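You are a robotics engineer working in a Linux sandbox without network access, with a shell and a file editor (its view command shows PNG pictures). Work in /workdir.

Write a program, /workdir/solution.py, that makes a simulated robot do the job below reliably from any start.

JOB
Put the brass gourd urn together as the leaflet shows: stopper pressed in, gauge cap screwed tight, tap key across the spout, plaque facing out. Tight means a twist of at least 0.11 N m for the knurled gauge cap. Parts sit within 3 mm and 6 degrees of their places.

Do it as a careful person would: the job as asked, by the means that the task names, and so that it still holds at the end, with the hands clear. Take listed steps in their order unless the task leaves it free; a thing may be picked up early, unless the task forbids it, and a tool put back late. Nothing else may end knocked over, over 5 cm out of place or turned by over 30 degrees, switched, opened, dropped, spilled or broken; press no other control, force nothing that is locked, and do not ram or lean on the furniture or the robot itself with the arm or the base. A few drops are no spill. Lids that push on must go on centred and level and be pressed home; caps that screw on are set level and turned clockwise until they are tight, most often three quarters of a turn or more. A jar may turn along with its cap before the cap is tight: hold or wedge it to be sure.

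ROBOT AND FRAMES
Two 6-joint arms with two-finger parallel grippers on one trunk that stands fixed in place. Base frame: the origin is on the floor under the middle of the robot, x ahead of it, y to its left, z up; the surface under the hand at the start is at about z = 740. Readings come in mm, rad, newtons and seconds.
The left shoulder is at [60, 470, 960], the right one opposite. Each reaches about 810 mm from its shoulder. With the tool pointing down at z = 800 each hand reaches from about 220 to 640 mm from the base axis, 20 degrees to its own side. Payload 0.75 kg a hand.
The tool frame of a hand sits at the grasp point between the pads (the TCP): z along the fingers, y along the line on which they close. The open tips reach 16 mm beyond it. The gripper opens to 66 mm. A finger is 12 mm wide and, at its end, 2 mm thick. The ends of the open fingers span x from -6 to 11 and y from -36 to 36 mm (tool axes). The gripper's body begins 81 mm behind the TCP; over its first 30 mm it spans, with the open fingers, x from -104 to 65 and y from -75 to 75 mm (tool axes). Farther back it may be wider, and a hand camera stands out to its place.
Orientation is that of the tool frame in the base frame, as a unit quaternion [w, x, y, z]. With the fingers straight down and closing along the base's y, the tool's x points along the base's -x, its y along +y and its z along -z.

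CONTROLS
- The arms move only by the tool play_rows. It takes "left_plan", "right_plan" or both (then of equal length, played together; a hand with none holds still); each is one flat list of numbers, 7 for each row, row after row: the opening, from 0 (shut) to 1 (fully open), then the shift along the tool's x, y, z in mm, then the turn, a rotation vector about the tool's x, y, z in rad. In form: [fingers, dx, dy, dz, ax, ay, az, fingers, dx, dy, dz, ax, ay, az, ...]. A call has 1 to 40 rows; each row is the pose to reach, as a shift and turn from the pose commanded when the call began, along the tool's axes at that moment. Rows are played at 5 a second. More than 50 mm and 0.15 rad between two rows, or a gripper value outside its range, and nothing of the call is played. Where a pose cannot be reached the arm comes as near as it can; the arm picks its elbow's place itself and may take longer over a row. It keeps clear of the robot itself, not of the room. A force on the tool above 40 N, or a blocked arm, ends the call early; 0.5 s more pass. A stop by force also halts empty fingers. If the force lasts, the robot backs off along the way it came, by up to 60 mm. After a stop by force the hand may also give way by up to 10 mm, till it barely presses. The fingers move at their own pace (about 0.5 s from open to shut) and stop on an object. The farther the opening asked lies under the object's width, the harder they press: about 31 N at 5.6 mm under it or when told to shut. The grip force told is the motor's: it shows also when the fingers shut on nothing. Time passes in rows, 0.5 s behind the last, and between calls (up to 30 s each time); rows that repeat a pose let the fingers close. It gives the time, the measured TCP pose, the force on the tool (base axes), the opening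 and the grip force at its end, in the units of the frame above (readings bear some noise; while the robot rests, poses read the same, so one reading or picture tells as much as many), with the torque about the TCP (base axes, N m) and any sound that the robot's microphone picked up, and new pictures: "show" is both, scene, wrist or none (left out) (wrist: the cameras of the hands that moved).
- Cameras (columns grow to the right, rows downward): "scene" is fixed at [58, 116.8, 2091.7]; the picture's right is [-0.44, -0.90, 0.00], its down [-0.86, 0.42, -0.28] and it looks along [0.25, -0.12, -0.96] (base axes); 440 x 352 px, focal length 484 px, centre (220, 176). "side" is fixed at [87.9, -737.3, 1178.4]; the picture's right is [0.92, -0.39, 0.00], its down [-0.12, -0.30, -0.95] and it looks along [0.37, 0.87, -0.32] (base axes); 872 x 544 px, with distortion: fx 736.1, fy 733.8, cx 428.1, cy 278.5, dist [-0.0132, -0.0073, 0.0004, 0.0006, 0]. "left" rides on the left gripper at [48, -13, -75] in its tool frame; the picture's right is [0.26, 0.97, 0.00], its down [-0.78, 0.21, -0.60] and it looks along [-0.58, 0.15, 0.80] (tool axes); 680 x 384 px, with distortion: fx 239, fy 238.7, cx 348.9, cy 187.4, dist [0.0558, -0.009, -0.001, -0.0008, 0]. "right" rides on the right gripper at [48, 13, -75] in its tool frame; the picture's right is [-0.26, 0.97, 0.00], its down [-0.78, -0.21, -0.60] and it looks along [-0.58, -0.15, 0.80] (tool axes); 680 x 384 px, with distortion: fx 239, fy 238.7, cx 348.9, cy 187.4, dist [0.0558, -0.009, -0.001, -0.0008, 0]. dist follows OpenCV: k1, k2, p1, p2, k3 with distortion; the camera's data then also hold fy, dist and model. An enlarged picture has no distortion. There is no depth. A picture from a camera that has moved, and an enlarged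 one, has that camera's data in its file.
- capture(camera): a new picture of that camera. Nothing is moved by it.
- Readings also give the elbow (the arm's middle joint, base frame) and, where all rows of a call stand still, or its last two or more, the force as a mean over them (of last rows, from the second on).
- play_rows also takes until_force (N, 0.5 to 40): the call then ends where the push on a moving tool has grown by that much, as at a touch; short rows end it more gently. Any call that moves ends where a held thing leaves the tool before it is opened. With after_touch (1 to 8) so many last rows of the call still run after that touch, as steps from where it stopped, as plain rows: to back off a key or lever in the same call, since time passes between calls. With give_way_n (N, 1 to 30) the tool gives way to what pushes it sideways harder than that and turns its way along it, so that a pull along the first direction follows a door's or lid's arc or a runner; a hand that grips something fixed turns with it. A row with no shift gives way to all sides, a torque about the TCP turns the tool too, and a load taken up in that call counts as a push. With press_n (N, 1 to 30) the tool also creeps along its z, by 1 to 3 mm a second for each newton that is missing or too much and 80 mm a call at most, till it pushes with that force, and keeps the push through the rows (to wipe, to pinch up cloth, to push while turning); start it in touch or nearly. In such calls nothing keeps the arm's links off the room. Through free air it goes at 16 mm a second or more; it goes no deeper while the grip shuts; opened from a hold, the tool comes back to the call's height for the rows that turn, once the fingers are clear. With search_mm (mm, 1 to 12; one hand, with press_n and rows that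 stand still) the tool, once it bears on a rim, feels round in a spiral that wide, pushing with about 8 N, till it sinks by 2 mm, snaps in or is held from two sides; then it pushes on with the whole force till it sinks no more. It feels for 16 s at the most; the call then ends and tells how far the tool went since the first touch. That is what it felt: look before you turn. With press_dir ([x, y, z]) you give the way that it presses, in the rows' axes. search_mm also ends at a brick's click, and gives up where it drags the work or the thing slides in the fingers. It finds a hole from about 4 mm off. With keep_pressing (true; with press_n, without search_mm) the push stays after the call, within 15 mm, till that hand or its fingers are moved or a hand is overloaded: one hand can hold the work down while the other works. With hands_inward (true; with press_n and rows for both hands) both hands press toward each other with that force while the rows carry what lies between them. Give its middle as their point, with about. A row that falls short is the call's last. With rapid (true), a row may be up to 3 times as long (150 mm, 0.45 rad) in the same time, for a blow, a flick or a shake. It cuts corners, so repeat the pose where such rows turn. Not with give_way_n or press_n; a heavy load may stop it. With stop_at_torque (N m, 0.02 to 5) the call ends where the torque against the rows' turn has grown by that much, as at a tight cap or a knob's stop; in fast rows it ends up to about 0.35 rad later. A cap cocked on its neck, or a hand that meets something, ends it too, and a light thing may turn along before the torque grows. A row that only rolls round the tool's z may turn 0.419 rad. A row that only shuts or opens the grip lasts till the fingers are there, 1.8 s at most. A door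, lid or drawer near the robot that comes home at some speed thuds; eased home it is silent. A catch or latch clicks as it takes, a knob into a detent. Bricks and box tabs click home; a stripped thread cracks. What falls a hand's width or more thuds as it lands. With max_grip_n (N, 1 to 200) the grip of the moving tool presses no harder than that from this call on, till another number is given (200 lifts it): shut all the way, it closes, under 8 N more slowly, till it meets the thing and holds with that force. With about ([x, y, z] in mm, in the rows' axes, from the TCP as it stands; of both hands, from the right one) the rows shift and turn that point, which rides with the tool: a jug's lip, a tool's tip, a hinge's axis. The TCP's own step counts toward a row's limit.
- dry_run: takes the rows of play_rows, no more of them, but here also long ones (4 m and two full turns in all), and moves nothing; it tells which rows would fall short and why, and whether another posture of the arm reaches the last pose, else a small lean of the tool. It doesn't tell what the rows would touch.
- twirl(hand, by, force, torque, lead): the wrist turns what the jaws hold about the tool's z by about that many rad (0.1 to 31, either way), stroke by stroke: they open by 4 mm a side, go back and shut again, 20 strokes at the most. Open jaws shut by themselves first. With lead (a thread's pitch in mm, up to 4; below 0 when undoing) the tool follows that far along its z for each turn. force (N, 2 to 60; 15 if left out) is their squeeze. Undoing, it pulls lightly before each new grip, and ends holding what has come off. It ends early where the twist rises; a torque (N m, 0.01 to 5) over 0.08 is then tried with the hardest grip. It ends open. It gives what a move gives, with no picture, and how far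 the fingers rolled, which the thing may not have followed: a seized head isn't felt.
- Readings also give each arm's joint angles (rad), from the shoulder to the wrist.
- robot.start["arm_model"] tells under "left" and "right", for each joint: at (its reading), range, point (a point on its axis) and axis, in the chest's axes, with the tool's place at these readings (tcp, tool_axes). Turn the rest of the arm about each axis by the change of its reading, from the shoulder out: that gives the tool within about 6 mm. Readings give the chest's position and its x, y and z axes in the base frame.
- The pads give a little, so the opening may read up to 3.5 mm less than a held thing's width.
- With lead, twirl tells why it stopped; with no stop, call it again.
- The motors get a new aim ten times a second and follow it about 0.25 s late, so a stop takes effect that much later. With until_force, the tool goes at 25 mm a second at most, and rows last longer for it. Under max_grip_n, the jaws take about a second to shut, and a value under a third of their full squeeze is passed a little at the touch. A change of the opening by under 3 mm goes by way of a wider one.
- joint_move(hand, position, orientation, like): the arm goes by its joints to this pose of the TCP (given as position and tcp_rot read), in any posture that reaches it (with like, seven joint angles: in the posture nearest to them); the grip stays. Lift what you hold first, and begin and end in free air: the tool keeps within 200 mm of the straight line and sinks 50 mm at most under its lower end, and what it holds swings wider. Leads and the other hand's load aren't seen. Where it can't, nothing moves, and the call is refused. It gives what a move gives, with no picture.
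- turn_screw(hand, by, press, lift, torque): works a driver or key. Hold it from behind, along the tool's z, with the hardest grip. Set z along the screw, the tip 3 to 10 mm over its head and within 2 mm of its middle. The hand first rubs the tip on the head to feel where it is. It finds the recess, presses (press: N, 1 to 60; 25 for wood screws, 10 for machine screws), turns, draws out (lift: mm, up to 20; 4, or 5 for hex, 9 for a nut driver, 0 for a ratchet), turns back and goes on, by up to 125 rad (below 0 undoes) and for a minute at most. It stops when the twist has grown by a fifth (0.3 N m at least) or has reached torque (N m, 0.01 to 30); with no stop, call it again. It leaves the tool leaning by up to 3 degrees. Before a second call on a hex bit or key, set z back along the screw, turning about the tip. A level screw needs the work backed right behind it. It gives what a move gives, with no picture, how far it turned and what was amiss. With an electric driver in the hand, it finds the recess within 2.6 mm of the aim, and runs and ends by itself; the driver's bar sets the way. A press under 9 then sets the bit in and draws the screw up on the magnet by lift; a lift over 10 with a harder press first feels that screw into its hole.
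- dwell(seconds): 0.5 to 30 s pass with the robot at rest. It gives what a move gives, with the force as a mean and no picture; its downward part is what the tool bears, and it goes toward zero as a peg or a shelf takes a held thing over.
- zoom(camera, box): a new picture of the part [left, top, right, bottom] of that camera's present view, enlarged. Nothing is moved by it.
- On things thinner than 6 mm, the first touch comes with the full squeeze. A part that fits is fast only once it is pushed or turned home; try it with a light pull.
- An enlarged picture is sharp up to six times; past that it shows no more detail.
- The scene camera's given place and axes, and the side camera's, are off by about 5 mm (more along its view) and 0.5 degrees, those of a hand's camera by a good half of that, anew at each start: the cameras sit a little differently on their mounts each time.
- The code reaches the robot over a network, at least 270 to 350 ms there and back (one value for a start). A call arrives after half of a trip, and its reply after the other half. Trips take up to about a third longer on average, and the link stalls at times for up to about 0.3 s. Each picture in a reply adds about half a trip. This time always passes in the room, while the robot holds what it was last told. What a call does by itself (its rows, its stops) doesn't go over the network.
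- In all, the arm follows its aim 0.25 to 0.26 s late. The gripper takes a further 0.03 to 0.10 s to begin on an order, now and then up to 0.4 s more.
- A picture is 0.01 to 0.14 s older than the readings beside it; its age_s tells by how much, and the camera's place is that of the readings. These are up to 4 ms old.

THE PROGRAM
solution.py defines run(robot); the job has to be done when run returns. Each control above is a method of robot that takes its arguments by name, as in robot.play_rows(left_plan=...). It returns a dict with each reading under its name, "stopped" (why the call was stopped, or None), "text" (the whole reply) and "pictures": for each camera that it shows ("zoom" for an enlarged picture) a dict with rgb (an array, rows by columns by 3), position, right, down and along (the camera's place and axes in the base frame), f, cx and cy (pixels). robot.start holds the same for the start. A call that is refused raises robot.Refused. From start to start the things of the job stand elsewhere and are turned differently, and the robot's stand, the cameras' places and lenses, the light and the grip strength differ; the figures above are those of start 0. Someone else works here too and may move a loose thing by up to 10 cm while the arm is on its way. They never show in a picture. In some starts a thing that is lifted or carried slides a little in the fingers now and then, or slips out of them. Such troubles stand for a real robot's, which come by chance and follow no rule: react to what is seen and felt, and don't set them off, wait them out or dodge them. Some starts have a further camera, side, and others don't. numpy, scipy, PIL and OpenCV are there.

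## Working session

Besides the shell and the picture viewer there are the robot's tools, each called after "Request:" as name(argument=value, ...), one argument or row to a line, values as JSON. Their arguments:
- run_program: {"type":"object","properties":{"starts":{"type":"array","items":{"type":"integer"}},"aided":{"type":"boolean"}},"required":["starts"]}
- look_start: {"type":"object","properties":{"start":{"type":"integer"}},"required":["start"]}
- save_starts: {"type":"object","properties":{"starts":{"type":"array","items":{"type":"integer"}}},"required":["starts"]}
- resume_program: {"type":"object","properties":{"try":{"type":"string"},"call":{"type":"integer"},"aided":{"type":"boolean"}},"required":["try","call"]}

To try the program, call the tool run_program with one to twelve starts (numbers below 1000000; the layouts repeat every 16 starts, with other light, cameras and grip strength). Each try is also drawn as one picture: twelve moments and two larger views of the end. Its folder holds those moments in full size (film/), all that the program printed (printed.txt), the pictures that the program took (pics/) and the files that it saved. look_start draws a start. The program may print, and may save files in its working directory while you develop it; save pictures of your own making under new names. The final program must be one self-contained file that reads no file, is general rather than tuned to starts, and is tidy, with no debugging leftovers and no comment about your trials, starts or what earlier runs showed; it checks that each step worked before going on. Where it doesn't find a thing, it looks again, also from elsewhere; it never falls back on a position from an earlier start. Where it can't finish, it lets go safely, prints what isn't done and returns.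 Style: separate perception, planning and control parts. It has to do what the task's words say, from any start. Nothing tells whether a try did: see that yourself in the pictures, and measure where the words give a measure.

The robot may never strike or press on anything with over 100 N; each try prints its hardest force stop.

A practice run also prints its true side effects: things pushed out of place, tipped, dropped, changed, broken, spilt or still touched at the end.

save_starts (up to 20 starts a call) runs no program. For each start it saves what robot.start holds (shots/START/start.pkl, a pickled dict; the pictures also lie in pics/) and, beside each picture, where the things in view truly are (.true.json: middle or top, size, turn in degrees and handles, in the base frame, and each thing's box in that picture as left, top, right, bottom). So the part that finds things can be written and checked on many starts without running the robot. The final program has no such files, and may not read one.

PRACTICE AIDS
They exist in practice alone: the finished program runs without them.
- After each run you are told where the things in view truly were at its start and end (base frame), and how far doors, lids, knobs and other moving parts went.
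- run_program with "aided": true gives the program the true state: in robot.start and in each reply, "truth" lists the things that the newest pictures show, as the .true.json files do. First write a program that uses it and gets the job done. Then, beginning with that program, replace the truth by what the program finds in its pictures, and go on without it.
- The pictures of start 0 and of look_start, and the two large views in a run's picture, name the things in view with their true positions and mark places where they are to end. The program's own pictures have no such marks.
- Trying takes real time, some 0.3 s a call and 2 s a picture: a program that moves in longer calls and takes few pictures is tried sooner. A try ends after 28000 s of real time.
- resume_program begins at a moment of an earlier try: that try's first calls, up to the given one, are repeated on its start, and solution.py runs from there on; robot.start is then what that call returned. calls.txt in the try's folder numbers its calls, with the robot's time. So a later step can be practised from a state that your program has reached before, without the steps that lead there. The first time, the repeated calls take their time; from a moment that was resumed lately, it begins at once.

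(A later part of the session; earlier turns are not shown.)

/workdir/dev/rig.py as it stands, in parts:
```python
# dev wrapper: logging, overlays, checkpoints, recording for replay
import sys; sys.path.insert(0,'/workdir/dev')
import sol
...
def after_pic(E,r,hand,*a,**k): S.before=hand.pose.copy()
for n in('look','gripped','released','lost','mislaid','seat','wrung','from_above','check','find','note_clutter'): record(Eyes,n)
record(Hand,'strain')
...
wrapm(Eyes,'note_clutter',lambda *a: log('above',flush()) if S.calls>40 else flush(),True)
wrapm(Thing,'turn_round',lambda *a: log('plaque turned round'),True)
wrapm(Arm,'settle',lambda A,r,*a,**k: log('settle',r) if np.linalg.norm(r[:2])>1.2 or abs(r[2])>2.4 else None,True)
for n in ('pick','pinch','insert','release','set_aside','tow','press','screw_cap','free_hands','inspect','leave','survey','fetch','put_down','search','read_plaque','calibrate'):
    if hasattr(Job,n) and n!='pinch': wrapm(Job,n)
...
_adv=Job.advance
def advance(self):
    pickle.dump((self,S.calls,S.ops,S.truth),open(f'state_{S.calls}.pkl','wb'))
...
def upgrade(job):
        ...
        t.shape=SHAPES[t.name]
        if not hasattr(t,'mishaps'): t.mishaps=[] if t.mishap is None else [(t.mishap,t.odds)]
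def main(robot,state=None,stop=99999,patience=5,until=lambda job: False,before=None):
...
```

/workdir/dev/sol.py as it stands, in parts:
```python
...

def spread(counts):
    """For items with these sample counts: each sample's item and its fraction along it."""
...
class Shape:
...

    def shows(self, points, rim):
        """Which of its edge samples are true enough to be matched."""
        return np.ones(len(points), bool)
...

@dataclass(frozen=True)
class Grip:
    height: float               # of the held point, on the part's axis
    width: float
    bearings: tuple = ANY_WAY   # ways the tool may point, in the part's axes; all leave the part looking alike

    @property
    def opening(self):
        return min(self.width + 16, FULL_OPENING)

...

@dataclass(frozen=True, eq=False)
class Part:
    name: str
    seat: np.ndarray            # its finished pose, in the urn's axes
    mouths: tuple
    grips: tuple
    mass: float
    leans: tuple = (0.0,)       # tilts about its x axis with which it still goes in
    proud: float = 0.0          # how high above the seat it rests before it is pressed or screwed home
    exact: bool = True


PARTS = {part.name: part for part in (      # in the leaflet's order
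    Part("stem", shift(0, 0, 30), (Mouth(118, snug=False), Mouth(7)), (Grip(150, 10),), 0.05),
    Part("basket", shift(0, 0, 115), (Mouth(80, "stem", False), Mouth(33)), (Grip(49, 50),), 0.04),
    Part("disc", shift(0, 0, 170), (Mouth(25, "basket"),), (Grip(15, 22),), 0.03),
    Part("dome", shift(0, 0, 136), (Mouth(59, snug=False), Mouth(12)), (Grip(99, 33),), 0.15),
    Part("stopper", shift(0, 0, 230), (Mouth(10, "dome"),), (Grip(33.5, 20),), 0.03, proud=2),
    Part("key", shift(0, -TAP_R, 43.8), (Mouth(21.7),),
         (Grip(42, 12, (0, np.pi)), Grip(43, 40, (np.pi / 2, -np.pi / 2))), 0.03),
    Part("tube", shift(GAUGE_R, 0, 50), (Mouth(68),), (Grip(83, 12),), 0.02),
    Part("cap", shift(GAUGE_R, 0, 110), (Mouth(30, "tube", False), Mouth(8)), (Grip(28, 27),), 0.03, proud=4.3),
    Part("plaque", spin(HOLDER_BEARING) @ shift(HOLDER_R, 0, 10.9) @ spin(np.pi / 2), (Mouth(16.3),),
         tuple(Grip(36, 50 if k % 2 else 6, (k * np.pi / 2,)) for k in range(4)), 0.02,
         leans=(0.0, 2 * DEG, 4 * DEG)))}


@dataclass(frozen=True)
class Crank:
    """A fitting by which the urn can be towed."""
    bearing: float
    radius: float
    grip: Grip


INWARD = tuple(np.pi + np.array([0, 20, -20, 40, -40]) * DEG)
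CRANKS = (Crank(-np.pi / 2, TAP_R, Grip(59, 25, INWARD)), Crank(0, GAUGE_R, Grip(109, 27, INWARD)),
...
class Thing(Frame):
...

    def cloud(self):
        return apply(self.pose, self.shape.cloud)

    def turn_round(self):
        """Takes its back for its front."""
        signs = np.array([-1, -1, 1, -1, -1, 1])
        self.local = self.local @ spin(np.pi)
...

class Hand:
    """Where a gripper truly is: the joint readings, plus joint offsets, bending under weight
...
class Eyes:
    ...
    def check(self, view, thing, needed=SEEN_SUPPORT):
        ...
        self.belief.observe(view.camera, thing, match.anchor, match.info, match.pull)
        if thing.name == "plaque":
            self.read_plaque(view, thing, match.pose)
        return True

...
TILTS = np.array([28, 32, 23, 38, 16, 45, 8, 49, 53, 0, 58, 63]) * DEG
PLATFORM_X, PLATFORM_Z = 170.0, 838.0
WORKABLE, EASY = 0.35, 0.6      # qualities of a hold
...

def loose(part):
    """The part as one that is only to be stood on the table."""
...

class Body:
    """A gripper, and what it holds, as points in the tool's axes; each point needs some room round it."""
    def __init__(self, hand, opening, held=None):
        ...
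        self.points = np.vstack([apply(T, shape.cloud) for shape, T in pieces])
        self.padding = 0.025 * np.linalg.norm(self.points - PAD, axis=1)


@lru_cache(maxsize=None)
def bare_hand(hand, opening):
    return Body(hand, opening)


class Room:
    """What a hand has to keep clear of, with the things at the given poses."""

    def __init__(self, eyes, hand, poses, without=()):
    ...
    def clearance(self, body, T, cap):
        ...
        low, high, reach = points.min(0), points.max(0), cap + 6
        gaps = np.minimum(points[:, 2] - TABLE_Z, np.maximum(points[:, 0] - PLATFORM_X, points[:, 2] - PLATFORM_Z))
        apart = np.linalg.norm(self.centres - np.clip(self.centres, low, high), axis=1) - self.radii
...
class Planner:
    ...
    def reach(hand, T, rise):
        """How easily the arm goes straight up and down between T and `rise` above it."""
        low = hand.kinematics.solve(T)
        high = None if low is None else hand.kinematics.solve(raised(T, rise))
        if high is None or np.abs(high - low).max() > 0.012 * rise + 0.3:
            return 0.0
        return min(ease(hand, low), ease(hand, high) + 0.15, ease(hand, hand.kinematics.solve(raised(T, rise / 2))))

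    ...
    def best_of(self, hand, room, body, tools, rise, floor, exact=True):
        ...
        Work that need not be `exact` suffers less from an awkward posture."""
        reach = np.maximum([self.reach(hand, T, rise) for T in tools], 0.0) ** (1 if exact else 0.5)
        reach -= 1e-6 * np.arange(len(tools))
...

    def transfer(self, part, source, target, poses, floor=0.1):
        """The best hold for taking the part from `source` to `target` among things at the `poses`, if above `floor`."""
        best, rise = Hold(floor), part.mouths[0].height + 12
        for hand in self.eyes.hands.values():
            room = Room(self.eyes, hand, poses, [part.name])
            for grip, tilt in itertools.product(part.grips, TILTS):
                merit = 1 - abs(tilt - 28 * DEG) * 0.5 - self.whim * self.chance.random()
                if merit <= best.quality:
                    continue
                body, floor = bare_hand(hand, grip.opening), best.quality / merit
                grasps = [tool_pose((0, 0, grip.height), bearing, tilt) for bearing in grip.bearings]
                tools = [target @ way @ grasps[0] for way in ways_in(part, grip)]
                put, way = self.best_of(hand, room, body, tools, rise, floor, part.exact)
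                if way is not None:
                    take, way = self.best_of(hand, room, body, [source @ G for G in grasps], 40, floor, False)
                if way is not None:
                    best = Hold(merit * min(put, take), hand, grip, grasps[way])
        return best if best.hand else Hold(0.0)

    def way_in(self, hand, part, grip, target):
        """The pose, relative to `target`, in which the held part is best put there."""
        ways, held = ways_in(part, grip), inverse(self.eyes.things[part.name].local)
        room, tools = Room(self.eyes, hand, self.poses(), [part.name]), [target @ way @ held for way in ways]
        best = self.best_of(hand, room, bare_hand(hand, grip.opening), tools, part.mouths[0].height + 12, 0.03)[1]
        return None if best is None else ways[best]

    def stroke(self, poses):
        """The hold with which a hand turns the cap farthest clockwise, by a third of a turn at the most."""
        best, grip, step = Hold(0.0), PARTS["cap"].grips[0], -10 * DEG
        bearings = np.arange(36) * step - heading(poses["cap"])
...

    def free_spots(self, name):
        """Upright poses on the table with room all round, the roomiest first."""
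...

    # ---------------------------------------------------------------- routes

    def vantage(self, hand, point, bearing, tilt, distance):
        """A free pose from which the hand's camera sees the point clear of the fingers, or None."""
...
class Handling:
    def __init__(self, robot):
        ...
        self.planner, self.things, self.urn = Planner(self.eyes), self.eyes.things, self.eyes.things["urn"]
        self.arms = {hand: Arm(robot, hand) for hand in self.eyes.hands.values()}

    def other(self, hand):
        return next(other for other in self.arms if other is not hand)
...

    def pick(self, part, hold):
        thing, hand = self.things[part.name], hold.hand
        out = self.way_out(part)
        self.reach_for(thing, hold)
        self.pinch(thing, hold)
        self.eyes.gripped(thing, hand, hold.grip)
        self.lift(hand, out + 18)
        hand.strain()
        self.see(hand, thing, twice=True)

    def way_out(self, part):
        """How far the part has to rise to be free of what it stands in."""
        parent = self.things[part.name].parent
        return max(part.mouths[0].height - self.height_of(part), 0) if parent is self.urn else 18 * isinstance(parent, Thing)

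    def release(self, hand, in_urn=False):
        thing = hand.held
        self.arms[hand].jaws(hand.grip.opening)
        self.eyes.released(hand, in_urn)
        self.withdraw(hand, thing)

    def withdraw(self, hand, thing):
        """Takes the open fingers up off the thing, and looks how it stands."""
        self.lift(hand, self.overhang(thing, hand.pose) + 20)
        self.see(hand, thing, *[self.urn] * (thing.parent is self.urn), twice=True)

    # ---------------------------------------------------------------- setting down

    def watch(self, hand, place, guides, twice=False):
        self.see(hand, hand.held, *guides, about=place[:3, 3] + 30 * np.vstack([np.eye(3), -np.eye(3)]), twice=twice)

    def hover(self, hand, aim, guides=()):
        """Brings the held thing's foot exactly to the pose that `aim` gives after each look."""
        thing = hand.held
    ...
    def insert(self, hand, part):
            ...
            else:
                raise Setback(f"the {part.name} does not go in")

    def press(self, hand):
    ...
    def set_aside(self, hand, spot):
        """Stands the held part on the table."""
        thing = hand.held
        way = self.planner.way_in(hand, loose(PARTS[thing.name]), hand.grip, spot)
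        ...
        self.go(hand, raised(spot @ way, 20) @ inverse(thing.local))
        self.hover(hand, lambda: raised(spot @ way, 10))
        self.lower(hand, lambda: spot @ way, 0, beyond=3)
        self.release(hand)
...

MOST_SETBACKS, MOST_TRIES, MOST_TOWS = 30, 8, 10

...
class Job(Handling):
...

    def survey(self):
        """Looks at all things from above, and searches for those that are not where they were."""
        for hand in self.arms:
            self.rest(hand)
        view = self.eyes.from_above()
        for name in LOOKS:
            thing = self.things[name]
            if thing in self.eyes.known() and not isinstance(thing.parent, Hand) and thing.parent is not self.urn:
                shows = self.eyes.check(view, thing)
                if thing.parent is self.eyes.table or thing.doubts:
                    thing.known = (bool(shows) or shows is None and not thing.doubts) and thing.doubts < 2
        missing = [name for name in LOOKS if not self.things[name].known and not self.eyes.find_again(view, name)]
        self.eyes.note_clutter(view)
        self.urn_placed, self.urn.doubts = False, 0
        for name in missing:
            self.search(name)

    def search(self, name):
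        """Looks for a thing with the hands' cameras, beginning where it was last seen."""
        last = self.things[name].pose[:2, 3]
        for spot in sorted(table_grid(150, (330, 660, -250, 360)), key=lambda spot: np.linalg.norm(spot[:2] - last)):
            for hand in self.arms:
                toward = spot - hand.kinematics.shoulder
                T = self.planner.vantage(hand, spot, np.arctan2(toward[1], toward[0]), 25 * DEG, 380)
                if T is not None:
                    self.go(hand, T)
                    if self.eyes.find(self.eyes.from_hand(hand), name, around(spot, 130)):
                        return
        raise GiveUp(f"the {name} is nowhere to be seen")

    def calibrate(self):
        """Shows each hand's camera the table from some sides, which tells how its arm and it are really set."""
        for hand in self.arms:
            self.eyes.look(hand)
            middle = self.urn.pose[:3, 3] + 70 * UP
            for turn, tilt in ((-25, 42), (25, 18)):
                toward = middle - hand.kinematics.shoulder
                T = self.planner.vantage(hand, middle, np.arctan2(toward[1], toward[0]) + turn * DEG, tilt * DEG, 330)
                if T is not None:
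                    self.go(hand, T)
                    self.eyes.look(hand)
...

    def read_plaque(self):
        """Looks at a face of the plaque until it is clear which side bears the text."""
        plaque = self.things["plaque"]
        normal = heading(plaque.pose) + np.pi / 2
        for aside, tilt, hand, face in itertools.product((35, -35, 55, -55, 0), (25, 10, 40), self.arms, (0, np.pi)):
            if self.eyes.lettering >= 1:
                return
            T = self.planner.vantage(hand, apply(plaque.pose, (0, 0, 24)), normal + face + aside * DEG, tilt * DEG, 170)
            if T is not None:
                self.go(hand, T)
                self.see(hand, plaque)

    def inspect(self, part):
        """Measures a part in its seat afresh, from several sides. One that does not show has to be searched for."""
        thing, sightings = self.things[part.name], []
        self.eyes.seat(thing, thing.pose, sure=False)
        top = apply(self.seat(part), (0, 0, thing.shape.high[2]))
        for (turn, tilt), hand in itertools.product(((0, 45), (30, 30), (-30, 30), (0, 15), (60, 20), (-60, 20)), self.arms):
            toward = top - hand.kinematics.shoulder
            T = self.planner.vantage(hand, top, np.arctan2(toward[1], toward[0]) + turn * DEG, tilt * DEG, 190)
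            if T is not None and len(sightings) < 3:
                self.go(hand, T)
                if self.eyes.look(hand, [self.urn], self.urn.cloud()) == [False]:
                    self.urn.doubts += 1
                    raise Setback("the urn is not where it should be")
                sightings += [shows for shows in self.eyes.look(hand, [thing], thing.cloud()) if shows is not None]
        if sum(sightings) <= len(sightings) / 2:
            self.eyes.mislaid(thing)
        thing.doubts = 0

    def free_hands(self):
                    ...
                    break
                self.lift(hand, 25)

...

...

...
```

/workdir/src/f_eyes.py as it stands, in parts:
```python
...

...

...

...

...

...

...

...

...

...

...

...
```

```bash
cd /workdir && python - <<'E'
from sub import *
# ---------------------------------------------------------------- models
between('b','@dataclass(frozen=True, eq=False)\nclass Part:','@dataclass(frozen=True)\nclass Crank:','''@dataclass(frozen=True, eq=False)
class Part:
    name: str
    seat: np.ndarray            # its finished pose, in the urn's axes
    mouths: tuple
    grips: tuple
    depth: float                # how much lower it is gripped where there is room for that
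    mass: float
    rests: tuple                # tilts about its x axis (degrees) at which it stays on the table
    low_grips: tuple = ()       # for turning it over
    leans: tuple = (0.0,)       # tilts about its x axis with which it still goes in
    proud: float = 0.0          # how high above the seat it rests before it is pressed or screwed home
    exact: bool = True


ALONG, ACROSS = (0, np.pi), (np.pi / 2, -np.pi / 2)
PARTS = {part.name: part for part in (      # in the leaflet's order
    Part("stem", shift(0, 0, 30), (Mouth(118, snug=False), Mouth(7)), (Grip(150, 10),), 14, 0.05, (0, 97),
         (Grip(62, 10),)),
    Part("basket", shift(0, 0, 115), (Mouth(80, "stem", False), Mouth(33)), (Grip(49, 50),), 6, 0.04, (0, 90, 180),
         (Grip(25, 50),)),
    Part("disc", shift(0, 0, 170), (Mouth(25, "basket"),), (Grip(15, 22),), 1.5, 0.03, (0, 72, 135, 180),
         (Grip(1.5, 50),)),
    Part("dome", shift(0, 0, 136), (Mouth(59, snug=False), Mouth(12)), (Grip(99, 33),), 3, 0.15, (0, 75, 100, 125, 180)),
    Part("stopper", shift(0, 0, 230), (Mouth(10, "dome"),), (Grip(33.5, 20),), 5.5, 0.03, (0, 111, 55), proud=2),
    Part("key", shift(0, -TAP_R, 43.8), (Mouth(21.7),), (Grip(42, 12, ALONG), Grip(43, 40, ACROSS)), 3.5, 0.03,
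         (0, 92, 180), (Grip(14, 14, ACROSS),)),
    Part("tube", shift(GAUGE_R, 0, 50), (Mouth(68),), (Grip(83, 12),), 4, 0.02, (0, 90)),
    Part("cap", shift(GAUGE_R, 0, 110), (Mouth(30, "tube", False), Mouth(8)), (Grip(28, 27),), 8, 0.03, (0, 90, 180),
         proud=4.3),
    Part("plaque", spin(HOLDER_BEARING) @ shift(HOLDER_R, 0, 10.9) @ spin(np.pi / 2), (Mouth(16.3),),
         tuple(Grip(36, 50 if k % 2 else 6, (k * np.pi / 2,)) for k in range(4)), 5, 0.02, (0, -90),
         tuple(Grip(14, 50, (bearing,)) for bearing in ACROSS), leans=(0.0, 2 * DEG, 4 * DEG)))}


''')
sub('b','''    def shows(self, points, rim):
        """Which of its edge samples are true enough to be matched."""''','''    def resting(self, tilt):
        """Its pose when it rests on the plane z = 0, tilted by so many degrees, with its middle over the origin."""
        T = pose(rot_x(tilt * DEG))
        return shift(*-apply(T, self.centre)[:2], -apply(T, self.cloud)[:, 2].min()) @ T

    def shows(self, points, rim):
        """Which of its edge samples are true enough to be matched."""''')
sub('a','''def spread(counts):''','''def upright(T):
    return lean(T) < 15 * DEG


def spread(counts):''')
# ---------------------------------------------------------------- belief
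between('d','    def turn_round(self):','class Hand:','''    def reframe(self, T):
        """Takes the pose T, in its present axes, for its own: it has been mistaken for its mirror image."""
        A, cov = adjoint(inverse(T)), self.belief.cov
        self.local, self.mishaps = self.local @ T, [(A @ mishap @ A.T, odds) for mishap, odds in self.mishaps]
        cov[self.span, :] = A @ cov[self.span, :]
        cov[:, self.span] = cov[:, self.span] @ A.T


''')
sub('d','''    def cloud(self):
        return apply(self.pose, self.shape.cloud)
''','''    def cloud(self):
        return apply(self.pose, self.shape.cloud)

    def middle(self):
        return apply(self.pose, self.shape.centre)
''')
# ---------------------------------------------------------------- eyes
sub('f','''class Eyes:
''','''@dataclass
class Guess:
    pose: np.ndarray
    rating: float = 0.0
    match: Match = None


class Eyes:
''')
sub('f','''        self.lettering = 0.0        # the evidence that the plaque's text is on the side it is taken to be on
''','''        self.lettering = np.array([0.0, 3.0])   # evidence that the plaque's front, and its top, are rightly told
''')
between('f','    def read_plaque(self, view, plaque, T):','    def shows_well(','''    def read_plaque(self, view, plaque, T):
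        """Tells the plaque's lettered face (its -y) from its plain back, and the heavy upper line of its text
        from the light lower one. Turns its frame round, or over, if need be."""
        middle = plaque.shape.centre
        eye = inverse(T)[:3, 3] - middle
        side, facing = np.sign(eye[1]), abs(unit(eye)[1])
        if view.focal * facing / np.linalg.norm(eye) < 0.8 or facing < 0.3:
            return
        x, z = np.meshgrid(np.arange(-18, 18.1, 0.5), np.arange(-16, 16.1, 0.5))
        seen = apply(T, middle + np.stack([x, np.full(x.shape, 3.5 * side), z], -1))
        pixels = view.project(seen)
        shown = view.inside(pixels) & uncovered(seen.reshape(-1, 3), self.covers(view.camera, [plaque])).reshape(x.shape)
        shown = cv2.erode(shown.astype(np.uint8), np.ones((7, 7), np.uint8)) > 0
        if shown.mean() < 0.35:
            return
        yellow = view.sample(view.lab, pixels) @ np.array([1, -0.5, 1], np.float32)
        strokes = cv2.morphologyEx(yellow, cv2.MORPH_TOPHAT, np.ones((9, 9), np.uint8)) + 0.01
        lettered, both = np.clip(np.log(strokes[shown].mean() / 2.0), -1, 1), shown & shown[::-1] & (z > 0)
        self.lettering[0] -= side * lettered
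        if lettered > 0.3 and both.mean() > 0.25:
            self.lettering[1] += np.clip(2 * np.log(strokes[both].mean() / strokes[both[::-1]].mean()), -1, 1)
        for evidence, R in zip(self.lettering, (rot_z(np.pi), rot_y(np.pi))):
            if evidence < 0:
                plaque.reframe(pose(R, middle) @ shift(*-middle))
        self.lettering = np.abs(self.lettering)

    def look(self, hand, wanted=(), points=None):
        """Takes a picture with the hand and measures all that shows in it; tells how the wanted things fared."""
        view = self.from_hand(hand, points)
        if points is None and hand.held is None:
            self.check_fingers(view, hand)
        return self.measure(view, wanted)

    def measure(self, view, wanted=(), without=None):
        outcome = {}
        for thing in sorted(self.known(), key=lambda thing: -thing.shape.radius):
            if thing in wanted:
                outcome[thing] = self.check(view, thing)
            elif thing.name != "leaflet" and thing is not without and self.shows_well(view, thing):
                self.check(view, thing, needed=0.55)
        return [outcome.get(thing) for thing in wanted]

''')
between('f','''    @staticmethod
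    def gripped(''','    def seat(self, thing, T, sure=True):','''    def gripped(self, thing, hand, grip):
        """Notes that the fingers have centred the thing between them and that it now rides with the hand."""
        thing.hand_to(hand)
        thing.local[1, 3] -= apply(thing.local, (0, 0, grip.height))[1]
        thing.loosen(thing.doubt(np.array([0.8, 0.5, 0.8, 1.2 * DEG, 2 * DEG, 1.2 * DEG]), hand.pose @ shift(*PAD)))
        hand.held, hand.grip, hand.load = thing, grip, PARTS[thing.name].mass
        hand.read(hand.q)
        hand.strain(1.0)
        self.dangling(hand)

    @staticmethod
    def dangling(hand):
        """Notes that the held thing may slide down or swivel between the pads."""
        thing, pads = hand.held, hand.pose @ shift(*PAD)
        slide = thing.doubt(sigmas(0.2, 4, 0.2, 0), shift(*pads[:3, 3]))
        swivel = thing.doubt(np.array([1.5, 0.7, 1.5, 2.5 * DEG, 8 * DEG, 2.5 * DEG]), pads)
        thing.doubts, thing.mishaps = 0, [(slide, -1.0), (2.5 * slide + swivel, -2.5)]

    def released(self, hand, in_urn):
        """Notes that the held thing now stands in its seat or on the table. One that is laid down may roll off."""
        thing = hand.held
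        if in_urn:
            self.seat(thing, thing.pose)
        elif upright(thing.pose):
            self.stand(thing, levelled(thing.pose), 2, 0 if thing.shape.round else 4)
        else:
            self.mislaid(thing)
        self.emptied(hand)

    def lost(self, hand):
        """Notes that the held thing has left the hand: for its seat or its holder if it was over it,
        else for the table."""
        thing = hand.held
        if not any(np.linalg.norm((T - thing.pose)[:2, 3]) < 15 and self.housed(thing, parent, T)
                   for parent, T in self.homes(thing)):
            self.mislaid(thing)
        self.emptied(hand)

    def homes(self, thing):
        """The places off the table where the thing may stand, each with what it belongs to."""
        places = [("urn", PARTS[thing.name].seat)] if thing.name in PARTS else []
        places += [(holder, stowed[thing.name]) for holder, stowed in HOLDERS.items() if thing.name in stowed]
        return [(self.things[name], self.things[name].pose @ T) for name, T in places]

    def housed(self, thing, parent, T):
        """Supposes that the thing has dropped into one of its homes."""
        if parent is self.things["urn"]:
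            self.seat(thing, T, sure=False)
        else:
            self.stow(thing, parent, T)
        thing.known, thing.doubts = True, 1
        self.lettering *= (thing.name != "plaque", 1)
        return True

    def mislaid(self, thing):
        thing.put(self.table, thing.pose, sigmas(10, 10, 10, 10))
        thing.known = False
        self.lettering *= thing.name != "plaque"

''')
between('f','''    def stand(self, thing, T, place, turn):''','    def wrung(','''    def stand(self, thing, T, place, turn):
        """Notes that the thing rests on the table at T, good to so many mm and degrees.
        One that lies may be propped up, and may roll."""
        level, lies = shift(*T[:3, 3] if upright(T) else apply(T, thing.shape.centre)), not upright(T)
        thing.put(self.table, T, sigmas(place, 0.3 + 1.2 * lies, 0.1 + 4 * lies, turn), about=level)
        thing.known, thing.doubts = True, 0
        thing.mishaps = [(thing.doubt(sigmas(4, 2 * lies, 6 * lies, 3 * (turn > 0)), about=level),
                          -7.0 if thing.name == "urn" else -4.0)]

''')
sub('f','''    def free_places(self, view, name, area):
        """Places in view that are not taken and show the thing's tint."""
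        (_, _, height), tint, radius = LOOKS[name]
''','''    def free_places(self, view, name, area, height):
        """Places in view that are not taken and show the thing's tint at that height."""
        _, tint, radius = LOOKS[name]
''')
sub('f','''        keep[keep] = uncovered(seen[keep], self.covers(view.camera))
        for thing in self.known():
''','''        keep[keep] = uncovered(seen[keep], self.covers(view.camera, [self.things[name]]))
        for thing in (thing for thing in self.known() if thing.name != name):
''')
sub('f','(thing.shape.distance(local, 7) > 6)','(thing.shape.distance(local, 7) > 4)')
between('f','    def find(self, view, name, area=TABLE_AREA):','    def find_again(','''    def match_at(self, view, shape, frame, T, sigma):
        """Matches the shape as if it were at T in the base frame, good to `sigma` and fixed to `frame`."""
        expected, about = inverse(view.camera.pose) @ T, adjoint(inverse(T) @ shift(*apply(T, shape.centre)))
        J = adjoint(inverse(T)) @ (frame.jacobian() - view.camera.jacobian())
        covers = self.covers(view.camera, [thing for thing in self.known() if thing.shape is shape])
        return best_match(view, shape, expected, J @ self.belief.cov @ J.T + about @ np.diag(sigma ** 2) @ about.T, covers)

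    def guesses(self, view, name, area, tilts=(0,)):
        """Where on the table the view may show the thing, resting at one of the tilts; the likeliest first."""
        thing, found = self.things[name], []
        carried = [solid.moved(other.local) for other in self.things.values() if other.parent is thing and other.known
                   for solid in other.shape.solids]
        shape = Shape(thing.shape.solids + carried, step=8) if carried else thing.shape
        for tilt in tilts:
            rest = shape.resting(tilt) if tilt else np.eye(4)
            point, endless = apply(rest, LOOKS[name][0]), shape.round and tilt % 180 == 0
            turns = [0.0] if endless else np.arange(0, 2 * np.pi, min(5 / shape.radius, 0.15))
            if name == "leaflet":
                area, turns = (560, 820, -200, 300), np.arange(-25, 26, 1.5) * DEG
            places, covers = self.free_places(view, name, area, point[2]), self.covers(view.camera, [thing])
            sigma = sigmas(3, *(1.5, 4) if tilt else (0.3, 0.1), 0 if endless else 3)
            for T in sweep(view, shape, shift(*-point[:2], 0) @ rest, places, turns, covers) if len(places) else ():
                match = self.match_at(view, shape, self.table, T, sigma)
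                if match:
                    shown = match.outline.count / Outline(view, shape, match.pose).count
                    found.append(Guess(T, match.support * min(shown + 0.2, 1), match))
        return sorted(found, key=lambda guess: -guess.rating)

    def find(self, view, name, area=TABLE_AREA):
        """Searches the table for the upright thing, and takes it into the belief if it shows."""
        thing = self.things[name]
        for guess in self.guesses(view, name, area)[:1]:
            if guess.rating > FOUND_SUPPORT:
                self.stand(thing, guess.pose, 40, 0 if thing.shape.round else 20)
                self.belief.observe(view.camera, thing, guess.match.anchor, guess.match.info, guess.match.pull)
        return thing.known

    def weigh(self, view, thing, guesses):
        """Lets the view bear on rival guesses at the thing's pose, and sorts them. Tells whether it shows the best."""
        held = isinstance(thing.parent, Hand)
        for guess in guesses:
            sigma = sigmas(3, 3, 5, 3) if held else sigmas(3, 0.3, 0.1, 4) if upright(guess.pose) else sigmas(3, 1.5, 5, 4)
            match = guess.match = self.match_at(view, thing.shape, thing.parent, guess.pose, sigma)
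            guess.rating += (match.support - 0.45) * min(match.outline.length / 5, 60) if match else 0
            if match and match.support > SEEN_SUPPORT:
                T = view.camera.pose @ match.pose
                sunk = TABLE_Z - apply(T, thing.shape.cloud)[:, 2].min()
                guess.pose = T if held else levelled(T) if upright(guess.pose) else raised(T, sunk)
        guesses.sort(key=lambda guess: -guess.rating)
        return guesses[0].match is not None

''')
sub('f','''        thing.put(holder, T, sigmas(0.8, 0.4, 1.2, turn))
        thing.known, thing.mishaps''','''        thing.put(holder, T, sigmas(0.8, 0.4, 1.2, turn))
        thing.known, thing.mishaps''')
E
sed -n '/def __init__(self, robot):/,/def known/p' src/f_eyes.py | head -22
```

```text
    def __init__(self, robot):
        self.robot, self.belief, start = robot, Belief(), robot.start
        self.table = Frame(self.belief, None, np.eye(4), np.zeros(6))
        self.things = {name: Thing(self.belief, name) for name in SHAPES}
        self.overhead = Frame(self.belief, None, camera_pose(start["pictures"]["scene"]), sigmas(5, 10, 0.5, 0.5))
        self.hands, self.mounts, self.clutter = {}, {}, np.zeros((0, 3))
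        self.ground = np.zeros((0, 2))      # places that are known to be on the table
        for name, side in (("left", 1), ("right", -1)):
            kinematics = Kinematics(np.add(start["chest position"], (60, 470 * side, 0)))
            hand = self.hands[name] = Hand(self.belief, name, kinematics, read_joints(start, name, kinematics))
            self.mounts[name] = inverse(hand.pose) @ camera_pose(start["pictures"][name])
            hand.camera = Frame(self.belief, hand, self.mounts[name], sigmas(2.6, 5, 0.3, 0.3))
        for holder, stowed in HOLDERS.items():
            for name, T in stowed.items():
                self.stow(self.things[name], self.things[holder], T)
        self.lettering = np.array([0.0, 3.0])   # evidence that the plaque's front, and its top, are rightly told

    def known(self):
```

```bash
cd /workdir && python - <<'E'
from sub import *
sub('f','''        if not any(np.linalg.norm((T - thing.pose)[:2, 3]) < 15 and self.housed(thing, parent, T)
                   for parent, T in self.homes(thing)):
            self.mislaid(thing)
''','''        below = [(parent, T) for parent, T in self.homes(thing) if np.linalg.norm((T - thing.pose)[:2, 3]) < 15]
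        if below:
            self.housed(thing, *below[0])
        else:
            self.mislaid(thing)
''')
sub('f','''        self.lettering *= (thing.name != "plaque", 1)
        return True
''','''        if thing.name == "plaque":
            self.lettering[0] = 0
''')
sub('f','''        self.lettering *= thing.name != "plaque"
''','''        if thing.name == "plaque":
            self.lettering[:] = 0
''')
# ---------------------------------------------------------------- planning
sub('g','''PLATFORM_X, PLATFORM_Z''','''OVERTURNING_TILTS = np.array([70, 80, 90, 100, 110, 120, 128, 135, 142, 152, 165, 180]) * DEG
PLATFORM_X, PLATFORM_Z''')
between('g','def loose(part):','class Body:','''def deeper(part):
    return replace(part, grips=tuple(replace(grip, height=grip.height - part.depth) for grip in part.grips))


def loose(part):
    """The part as one that is only to be moved about on the table."""
    return replace(part, grips=deeper(part).grips + part.low_grips, mouths=(Mouth(25),), leans=(0.0,), exact=False)


def off_table(T):
    """The tool's pose, raised a little if its fingertips would be in the table."""
    tips = T[2, 3] + 16 * T[2, 2] + min(-1.6 * T[2, 0], 8.5 * T[2, 0]) - 10 * abs(T[2, 1])
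    return raised(T, min(TABLE_Z + 1.5 - tips, 9)) if tips < TABLE_Z + 1.5 else T


''')
sub('g','''        self.padding = 0.025 * np.linalg.norm(self.points - PAD, axis=1)
''','''        self.padding = 0.025 * np.linalg.norm(self.points - PAD, axis=1)
        self.dip = 4.5 * (self.points[:, 2] > 4)        # the fingertips may come close to the table
''')
sub('g','''        gaps = np.minimum(points[:, 2] - TABLE_Z, np.maximum(''','''        gaps = np.minimum(points[:, 2] + body.dip - TABLE_Z, np.maximum(''')
sub('g','''        low = hand.kinematics.solve(T)
        high =''','''        level = 1 - (T[2, 1] / 0.36) ** 2       # the jaws are to close level
        low = hand.kinematics.solve(T) if level > 0 and T[2, 2] < -0.4 else None
        high =''')
sub('g','''        return min(ease(hand, low), ease(hand, high) + 0.15, ease(hand, hand.kinematics.solve(raised(T, rise / 2))))''',
'''        halfway = hand.kinematics.solve(raised(T, rise / 2))
        return min(ease(hand, low), ease(hand, high) + 0.15, ease(hand, halfway), level)''')
sub('g','''        reach = np.maximum([self.reach(hand, T, rise) for T in tools], 0.0)''','''        tools = [off_table(T) for T in tools]
        reach = np.maximum([self.reach(hand, T, rise) for T in tools], 0.0)''')
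between('g','    def transfer(self, part','    def way_in(','''    def transfer(self, part, source, target, poses, floor=0.1):
        """The best hold for taking the part from `source` to `target` among things at the `poses`, if above `floor`."""
        best, rise = Hold(floor), part.mouths[0].height + 12
        tilts = TILTS if upright(source) or upright(target) else np.append(TILTS, OVERTURNING_TILTS)
        for hand in self.eyes.hands.values():
            room = Room(self.eyes, hand, poses, [part.name])
            for grip, tilt in itertools.product(part.grips, tilts):
                merit = 1 - min(abs(tilt - 28 * DEG), 50 * DEG) * 0.5 - self.whim * self.chance.random()
                if merit <= best.quality or not fits_round(hand, part.name, grip, tilt):
                    continue
                body, floor = bare_hand(hand, grip.opening), best.quality / merit
                grasps = [tool_pose((0, 0, grip.height), bearing, tilt) for bearing in grip.bearings]
                tools = [target @ way @ grasps[0] for way in ways_in(part, grip)]
                put, way = self.best_of(hand, room, body, tools, rise, floor, part.exact)
                if way is not None:
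                    take, way = self.best_of(hand, room, body, [source @ G for G in grasps], 40, floor, False)
                if way is not None:
                    best = Hold(merit * min(put, take), hand, grip, inverse(source) @ off_table(source @ grasps[way]))
        return best if best.hand else Hold(0.0)

    def hold_to_fit(self, part):
        """The hold for taking the part straight to its seat; a deep one, unless that is much more awkward."""
        poses = self.poses()
        task = poses[part.name], poses["urn"] @ part.seat, poses
        usual = self.transfer(part, *task)
        deep = self.transfer(deeper(part), *task, floor=max(0.75 * usual.quality, 0.1))
        return replace(deep, quality=usual.quality) if deep.hand else usual

''')
sub('g','''class Room:''','''@lru_cache(maxsize=None)
def fits_round(hand, name, grip, tilt):
    """Whether the gripper, so tilted, meets the part with its pads alone."""
    points = apply(tool_pose((0, 0, grip.height), grip.bearings[0], tilt), bare_hand(hand, grip.width + 3).points)
    return tilt <= TILTS.max() or SHAPES[name].distance(points, 2).min() > 0


class Room:''')
between('g','    def free_spots(self, name):','    # ---------------------------------------------------------------- routes','''    def stations(self, name, tilt):
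        """Poses on the table, at that tilt, with room all round; the roomiest first."""
        shape, poses, places = SHAPES[name], self.poses(), table_grid(20, (260, 600, -260, 280))
        places = places[Delaunay(self.eyes.ground).find_simplex(places[:, :2]) >= 0]
        others = [apply(T, SHAPES[other].cloud) for other, T in poses.items() if other != name] + [self.eyes.clutter]
        rest = shape.resting(tilt) if tilt else np.eye(4)
        room = cKDTree(np.vstack(others)[:, :2]).query(places[:, :2])[0] - np.abs(apply(rest, shape.cloud)[:, :2]).max() - 10
        turns = [0.0] if shape.round and tilt % 180 == 0 else np.arange(8) * np.pi / 4
        return [pose(rot_z(turn), places[k]) @ rest
                for k in distinct_best(np.maximum(room, 0) ** 0.25, places, 45, 12) for turn in turns]

    def detour(self, part):
        """For a part that cannot go straight to its seat: the quality of a way by the table, a hold for now,
        and the pose to set it down in. A part that has to be turned over takes several such steps."""
        poses, best = self.poses(), (0.1, Hold(0.0), None)
        source, goals = poses[part.name], [(1.0, part, poses["urn"] @ part.seat)]
        for tilt in part.rests[:1] if upright(source) else part.rests[:2] + part.rests[2:][-1:]:
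            onward = []
            for T in self.stations(part.name, tilt):
                later = max(min(worth, self.transfer(how, T, goal, poses, best[0]).quality) for worth, how, goal in goals)
                if later > best[0]:
                    onward.append((0.95 * later, loose(part), T))
                    first = self.transfer(loose(part), source, T, poses, best[0])
                    best = (min(later, first.quality), first, T) if first.hand else best
                if best[0] > 0.7:
                    break
            if best[0] > WORKABLE:
                break
            goals = sorted(onward, key=lambda goal: -goal[0])[::max(len(onward) // 4, 1)][:3] or goals
        return best

''')
sub('g','''    def vantage(self, hand, point, bearing, tilt, distance):''','''    def vantages(self, point, distance):
        """Hands and their poses for looking at the point from side after side."""
        sides = ((0, 30), (35, 45), (-35, 15), (35, 15), (-35, 45), (70, 20), (-70, 20), (0, 0))
        for (turn, tilt), hand in itertools.product(sides, self.eyes.hands.values()):
            toward = point - hand.kinematics.shoulder
            T = self.vantage(hand, point, np.arctan2(toward[1], toward[0]) + turn * DEG, tilt * DEG, distance)
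            if T is not None:
                yield hand, T

    def vantage(self, hand, point, bearing, tilt, distance):''')
# ---------------------------------------------------------------- handling
between('i','    def pick(self, part, hold):','    def release(','''    def pick(self, part, hold):
        thing, hand = self.things[part.name], hold.hand
        out, lies = self.way_out(part, hold.grip), not upright(thing.pose)
        self.reach_for(thing, hold)
        self.pinch(thing, hold)
        self.eyes.gripped(thing, hand, hold.grip)
        self.lift(hand, out + 18)
        hand.strain()
        if lies:
            self.regain(hand)
        self.see(hand, thing, twice=True)

    def way_out(self, part, grip):
        """How far the part has to rise to be free of what it stands in, or to hang free."""
        thing = self.things[part.name]
        if thing.parent is self.urn:
            return max(part.mouths[0].height - self.height_of(part), 0)
        return 18 if isinstance(thing.parent, Thing) else 0 if upright(thing.pose) else min(0.5 * grip.height, 40)

    def regain(self, hand):
        """Finds out how the held thing hangs if it may have swung far about the pads."""
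        thing, pads = hand.held, hand.pose @ shift(*PAD)
        guesses = [Guess(pads @ pose(rot_y(angle)) @ inverse(pads) @ thing.pose, -abs(angle))
                   for angle in np.arange(-96, 97, 12) * DEG]
        for watcher in (hand, self.other(hand)):
            view = self.eyes.from_hand(watcher, np.vstack([apply(guess.pose, thing.shape.cloud) for guess in guesses]))
            self.eyes.weigh(view, thing, guesses)
            del guesses[4:]
        if guesses[0].rating > 3:
            thing.put(hand, guesses[0].pose, sigmas(1.5, 1.5, 2, 2), about=shift(*thing.middle()))
            self.eyes.dangling(hand)

''')
sub('i','''        self.see(hand, thing, *[self.urn] * (thing.parent is self.urn), twice=True)''','''        if thing.known:
            self.see(hand, thing, *[self.urn] * (thing.parent is self.urn), twice=True)''')
sub('i','''            else:
                raise Setback(f"the {part.name} does not go in")''','''            else:
                self.misfits += 1
                raise Setback(f"the {part.name} does not go in")''')
sub('i','''        self.arms = {hand: Arm(robot, hand) for hand in self.eyes.hands.values()}
''','''        self.arms = {hand: Arm(robot, hand) for hand in self.eyes.hands.values()}
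        self.misfits = 0        # how often the held part has failed to go in
''')
sub('i','''        self.eyes.gripped(thing, hand, hold.grip)
''','''        self.eyes.gripped(thing, hand, hold.grip)
        self.misfits = 0
''')
sub('i','''        """Stands the held part on the table."""
        thing = hand.held''','''        """Sets the held part down on the table."""
        thing = hand.held''')
sub('i','''        self.hover(hand, lambda: raised(spot @ way, 10))
''','''        self.eyes.dangling(hand)
        self.hover(hand, lambda: raised(spot @ way, 10))
''')
# ---------------------------------------------------------------- job
between('j','    def survey(self):','    def calibrate(self):','''    def survey(self):
        """Looks at all things from above, and searches for those that are not where they were."""
        for hand in self.arms:
            self.rest(hand)
        view = self.eyes.from_above()
        for name in LOOKS:
            thing = self.things[name]
            if thing in self.eyes.known() and not isinstance(thing.parent, Hand) and thing.parent is not self.urn:
                shows = self.eyes.check(view, thing)
                if thing.parent is self.eyes.table or thing.doubts:
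                    thing.known = (bool(shows) or shows is None and not thing.doubts) and thing.doubts < 2
        for name in LOOKS:
            if not self.things[name].known and not (self.calibrated and name in PARTS):
                self.eyes.find_again(view, name)
        self.eyes.note_clutter(view)
        self.urn_placed, self.urn.doubts = False, 0
        for thing in self.missing():
            self.search(thing, view)
            self.eyes.note_clutter(view)

    def missing(self):
        return [self.things[name] for name in LOOKS if not self.things[name].known and name != "leaflet"]

    def search(self, thing, view):
        """Looks closely wherever the view from above hints at the thing, then in its homes, then all over the table."""
        last, tilts = thing.middle(), PARTS[thing.name].rests if thing.name in PARTS else (0,)
        if self.follow_up(thing, self.eyes.guesses(view, thing.name, TABLE_AREA, tilts), tilts):
            return
        for parent, T in self.eyes.homes(thing):
            self.eyes.housed(thing, parent, T)
            if self.inspect(thing):
                return
        for spot in sorted(table_grid(130, (290, 690, -330, 400)), key=lambda spot: np.linalg.norm(spot - last)):
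            for hand, T in itertools.islice(self.planner.vantages(spot, 330), 2):
                self.go(hand, T)
                view = self.eyes.from_hand(hand, spot + 130 * np.vstack([np.eye(3)[:2], -np.eye(3)[:2]]))
                if self.follow_up(thing, self.eyes.guesses(view, thing.name, around(spot, 100), tilts)[:3], tilts):
                    return
        raise GiveUp(f"the {thing.name} is nowhere to be seen")

    def follow_up(self, thing, guesses, tilts):
        """Checks the likeliest few places of the guesses from close by, until the thing is found at one."""
        middles = np.array([apply(guess.pose, thing.shape.centre) for guess in guesses])
        ratings = np.array([guess.rating - 0.25 for guess in guesses])
        return bool(guesses) and any(self.identify(thing, guesses[k].pose, tilts)
                                     for k in distinct_best(ratings, middles, 30, 4))

    def identify(self, thing, T, tilts):
        """Looks from several sides whether the thing is about at T, and how it lies; tells whether it is."""
        self.eyes.stand(thing, T, 5, 5)
        middle, rivals, sightings, thing.doubts = thing.middle(), [], 0, 2
        ball = middle + (thing.shape.radius + 15) * np.vstack([np.eye(3), -np.eye(3)])
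        for hand, vantage in itertools.islice(self.planner.vantages(middle, 130 + 1.5 * thing.shape.radius), 7):
            self.go(hand, vantage)
            view = self.eyes.from_hand(hand, ball)
            self.eyes.measure(view, without=thing)
            if not sightings:
                nearby = self.eyes.guesses(view, thing.name, around(middle, 25 + 0.7 * thing.shape.radius), tilts)
                rivals = [Guess(T)] + [Guess(guess.pose) for guess in nearby[:8]]
            sightings += self.eyes.weigh(view, thing, rivals)
            lead = rivals[0].rating - max((rival.rating for rival in rivals if rival.differs(rivals[0], thing.shape)), default=0)
            if sightings > 1 and (rivals[0].rating < 3 or sightings > 2 and lead > 6):
                break
        if not rivals or rivals[0].rating < 9:
            self.eyes.mislaid(thing)
            return False
        self.eyes.stand(thing, rivals[0].pose, 3, 4)
        self.eyes.check(view, thing)
        return True

''')
sub('f','''    match: Match = None
''','''    match: Match = None

    def differs(self, other, shape):
        """Whether the shape would fill other space in the two poses."""
        return shape.distance(apply(inverse(self.pose) @ other.pose, shape.cloud), 6).max() > 5 or \\
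            self.pose[:3, 2] @ other.pose[:3, 2] < 0
''')
between('j','    def read_plaque(self):','    def free_hands(self):','''    def read_plaque(self):
        """Looks at the plaque's faces until it is clear which bears the text and, if it stands, which way up."""
        plaque = self.things["plaque"]
        normal = heading(plaque.pose) + np.pi / 2
        for aside, tilt, hand, face in itertools.product((35, -35, 55, -55, 0), (25, 10, 40), self.arms, (0, np.pi)):
            if self.eyes.lettering.min() >= 1 or abs(plaque.pose[2, 2]) < 0.7:
                return
            T = self.planner.vantage(hand, plaque.middle(), normal + face + aside * DEG, tilt * DEG, 170)
            if T is not None:
                self.go(hand, T)
                self.see(hand, plaque)

    def inspect(self, thing):
        """Measures a part in its seat or holder from several sides; tells whether it shows."""
        parent, sightings = thing.parent, []
        for hand, T in self.planner.vantages(apply(thing.pose, (0, 0, thing.shape.high[2])), 190):
            self.go(hand, T)
            if self.eyes.look(hand, [parent], parent.cloud()) == [False]:
                parent.doubts += 1
                raise Setback(f"the {parent.name} is not where it should be")
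            sightings += [shows for shows in self.eyes.look(hand, [thing], thing.cloud()) if shows is not None]
            if len(sightings) == 3:
                break
        if sum(sightings) <= len(sightings) / 2:
            self.eyes.mislaid(thing)
        thing.doubts = 0
        return thing.known

''')
between('j','        poses = self.planner.poses()\n        hold = self.planner.transfer(part, poses[part.name], self.seat(part), poses)','        if hold.quality < WORKABLE','''        hold = self.planner.hold_to_fit(part)
''')
sub('j','''                return self.set_aside(first.hand, spot)''','''                self.urn_placed = False
                return self.set_aside(first.hand, spot)''')
sub('j','''            self.inspect(part)
        if not thing.known:
            return
''','''            self.eyes.seat(thing, thing.pose, sure=False)
            if not self.inspect(thing):
                return
''')
between('j','    def put_down(self, hand):','    def advance(self):','''    def put_down(self, hand):
        """Sets what the hand holds on the table, upright if it can."""
        part = PARTS[hand.held.name]
        for tilt in part.rests:
            for T in self.planner.stations(part.name, tilt):
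                if self.planner.way_in(hand, loose(part), hand.grip, T) is not None:
                    return self.set_aside(hand, T)
        raise Setback(f"there is no place for the {part.name}")

''')
sub('j','''        elif not all(thing.known for thing in self.things.values()):''','''        elif self.missing():''')
sub('j','''        elif holder and self.planner.way_in(holder, part, holder.grip, self.seat(part)) is None:''','''        elif holder and (self.misfits > 1 or self.planner.way_in(holder, part, holder.grip, self.seat(part)) is None):''')
sub('j','''                    break
                self.lift(hand, 25)
''','''                    break
                self.lift(hand, 25)
            if hand.held and hand.held.doubts:
                self.regain(hand)
''')
sub('j','MOST_SETBACKS, MOST_TRIES, MOST_TOWS = 30, 8, 10','MOST_SETBACKS, MOST_TRIES, MOST_TOWS = 30, 12, 10')
r='/workdir/dev/rig.py'
sub(r,"wrapm(Thing,'turn_round',lambda *a: log('plaque turned round'),True)","""wrapm(Thing,'reframe',lambda t,r,T: log('plaque turned','round' if T[2,2]>0 else 'over'),True)
def after_weigh(E,r,view,thing,gs):
    best=gs[0].match; dv.LOG[:]=[x for x in dv.LOG if x[1]!=thing.name or x[2] is best]; flush(); t=S.truth.get(thing.name)
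    log('weigh',' | '.join(f'{g.rating:.0f} s{g.match.support if g.match else 0:.2f} l{lean(g.pose)/DEG:.0f} h{np.arctan2(g.pose[1,2],g.pose[0,2])/DEG:.0f}' for g in gs[:4]),apply(gs[0].pose,thing.shape.centre),'true',t and (t['centre'],t['tilt']))
wrapm(Eyes,'weigh',after_weigh,True)
wrapm(Planner,'detour',lambda P,r,p: log(f'detour {r[0]:.2f}',r[2] is not None and (r[2][:2,3],f'lean{lean(r[2])/DEG:.0f}')),True)""")
sub(r,"'put_down','search',","'put_down','search','identify','regain',")
sub(r,"""        if not hasattr(t,'mishaps')""","""        if not hasattr(job,'misfits'): job.misfits=0; job.eyes.lettering=np.array([job.eyes.lettering,3.])
        if not hasattr(t,'mishaps')""")
sub(r,"'check','find','note_clutter')","'check','find','note_clutter','housed','dangling')")
E
python build.py t_run; cat > dev/tp5.py <<'E'
# plans for fallen parts
import sys; sys.path.insert(0,'/workdir/dev')
from tp1 import *
rng=np.random.default_rng(int(sys.argv[1]))
for k in range(int(sys.argv[2])):
    s=rng.integers(16); E,W=world(s); P=Planner(E); names=list(PARTS); name=sys.argv[3] if len(sys.argv)>3 else names[k%9]; part=PARTS[name]; th=E.things[name]
    for n in names[:names.index(name)]: E.things[n].put(E.things['urn'],W['urn']@PARTS[n].seat,np.zeros(6))
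    tilt=rng.choice(part.rests[1:]) if rng.random()<.4 else part.rests[1]
    while True:
        T=pose(rot_z(rng.uniform(0,7)),(rng.uniform(280,620),rng.uniform(-250,250),740))@th.shape.resting(tilt); pts=apply(T,th.shape.cloud)
        if all(o.shape.distance(apply(inverse(o.pose),pts),5).min()>2 for o in E.known() if o is not th) and cKDTree(E.clutter[:,:2]).query(pts[:,:2])[0].min()>5: break
    th.put(E.table,T,np.zeros(6)); t0=time.time(); out=f'L{s} {name} {tilt} at {th.middle()[:2].round()} head {np.arctan2(T[1,2],T[0,2])/DEG:.0f}:'
    for step in range(5):
        h=P.hold_to_fit(part)
        if h.quality<WORKABLE:
            q,f,U=P.detour(part)
            if q>h.quality+.1: out+=f' {tag(f)}@{f.grip.height:.0f}>l{lean(U)/DEG:.0f}({q:.2f})'; th.put(E.table,U,np.zeros(6)); continue
        out+=f' fit {tag(h)}'+(f'@{h.grip.height}' if h.hand else ''); break
    print(out,f'{time.time()-t0:.0f}s',flush=True)
E
(timeout 500 python dev/tp5.py 1 18 > /tmp/a.txt 2>&1 &  timeout 500 python dev/tp5.py 2 18 > /tmp/b.txt 2>&1; wait; cat /tmp/a.txt /tmp/b.txt)
```

```text
L7 stem 97 at [392. 144.] head 126: fit l.65/t58@136 0s
L8 basket 90 at [ 417. -148.] head -36: r.49/t100@25>l90(0.49) fit r.66/t63@49 155s
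L7 disc 72 at [445. 240.] head 22: fit l.76/t45@13.5 0s
L12 dome 75 at [610.   8.] head -26: fit NONE 13s
L4 stopper 111 at [488. 209.] head -138: l.56/t100@28>l55(0.56) fit l.97/t28@28.0 86s
L1 key 180 at [ 482. -120.] head -108: r.55/t135@14>l92(0.55) r.78/t53@14>l0(0.78) fit r1.00/t28@39.5 61s
L8 tube 90 at [454. 127.] head 114: l.65/t58@79>l0(0.65) fit r.88/t49@79 6s
L0 cap 90 at [ 548. -154.] head -176: fit r.72/t49@20 1s
L2 plaque -90 at [308. 178.] head 167: l.56/t90@31>l90(0.56) fit l.78/t49@31 108s
L10 stem 97 at [ 373. -246.] head 99: r.56/t100@136>l97(0.56) fit r.74/t58@136 22s
L13 stem 97 at [311.  50.] head -123: l.25/t58@62>l0(0.25) fit l.97/t28@136 6s
L4 basket 90 at [609.  92.] head 164: l.17/t63@25>l0(0.17) fit l1.00/t28@49 159s
L6 disc 135 at [454. 196.] head 49: l.56/t128@2>l72(0.56) fit l.89/t28@13.5 187s
L14 dome 180 at [511. 175.] head -95: fit NONE 28s
```

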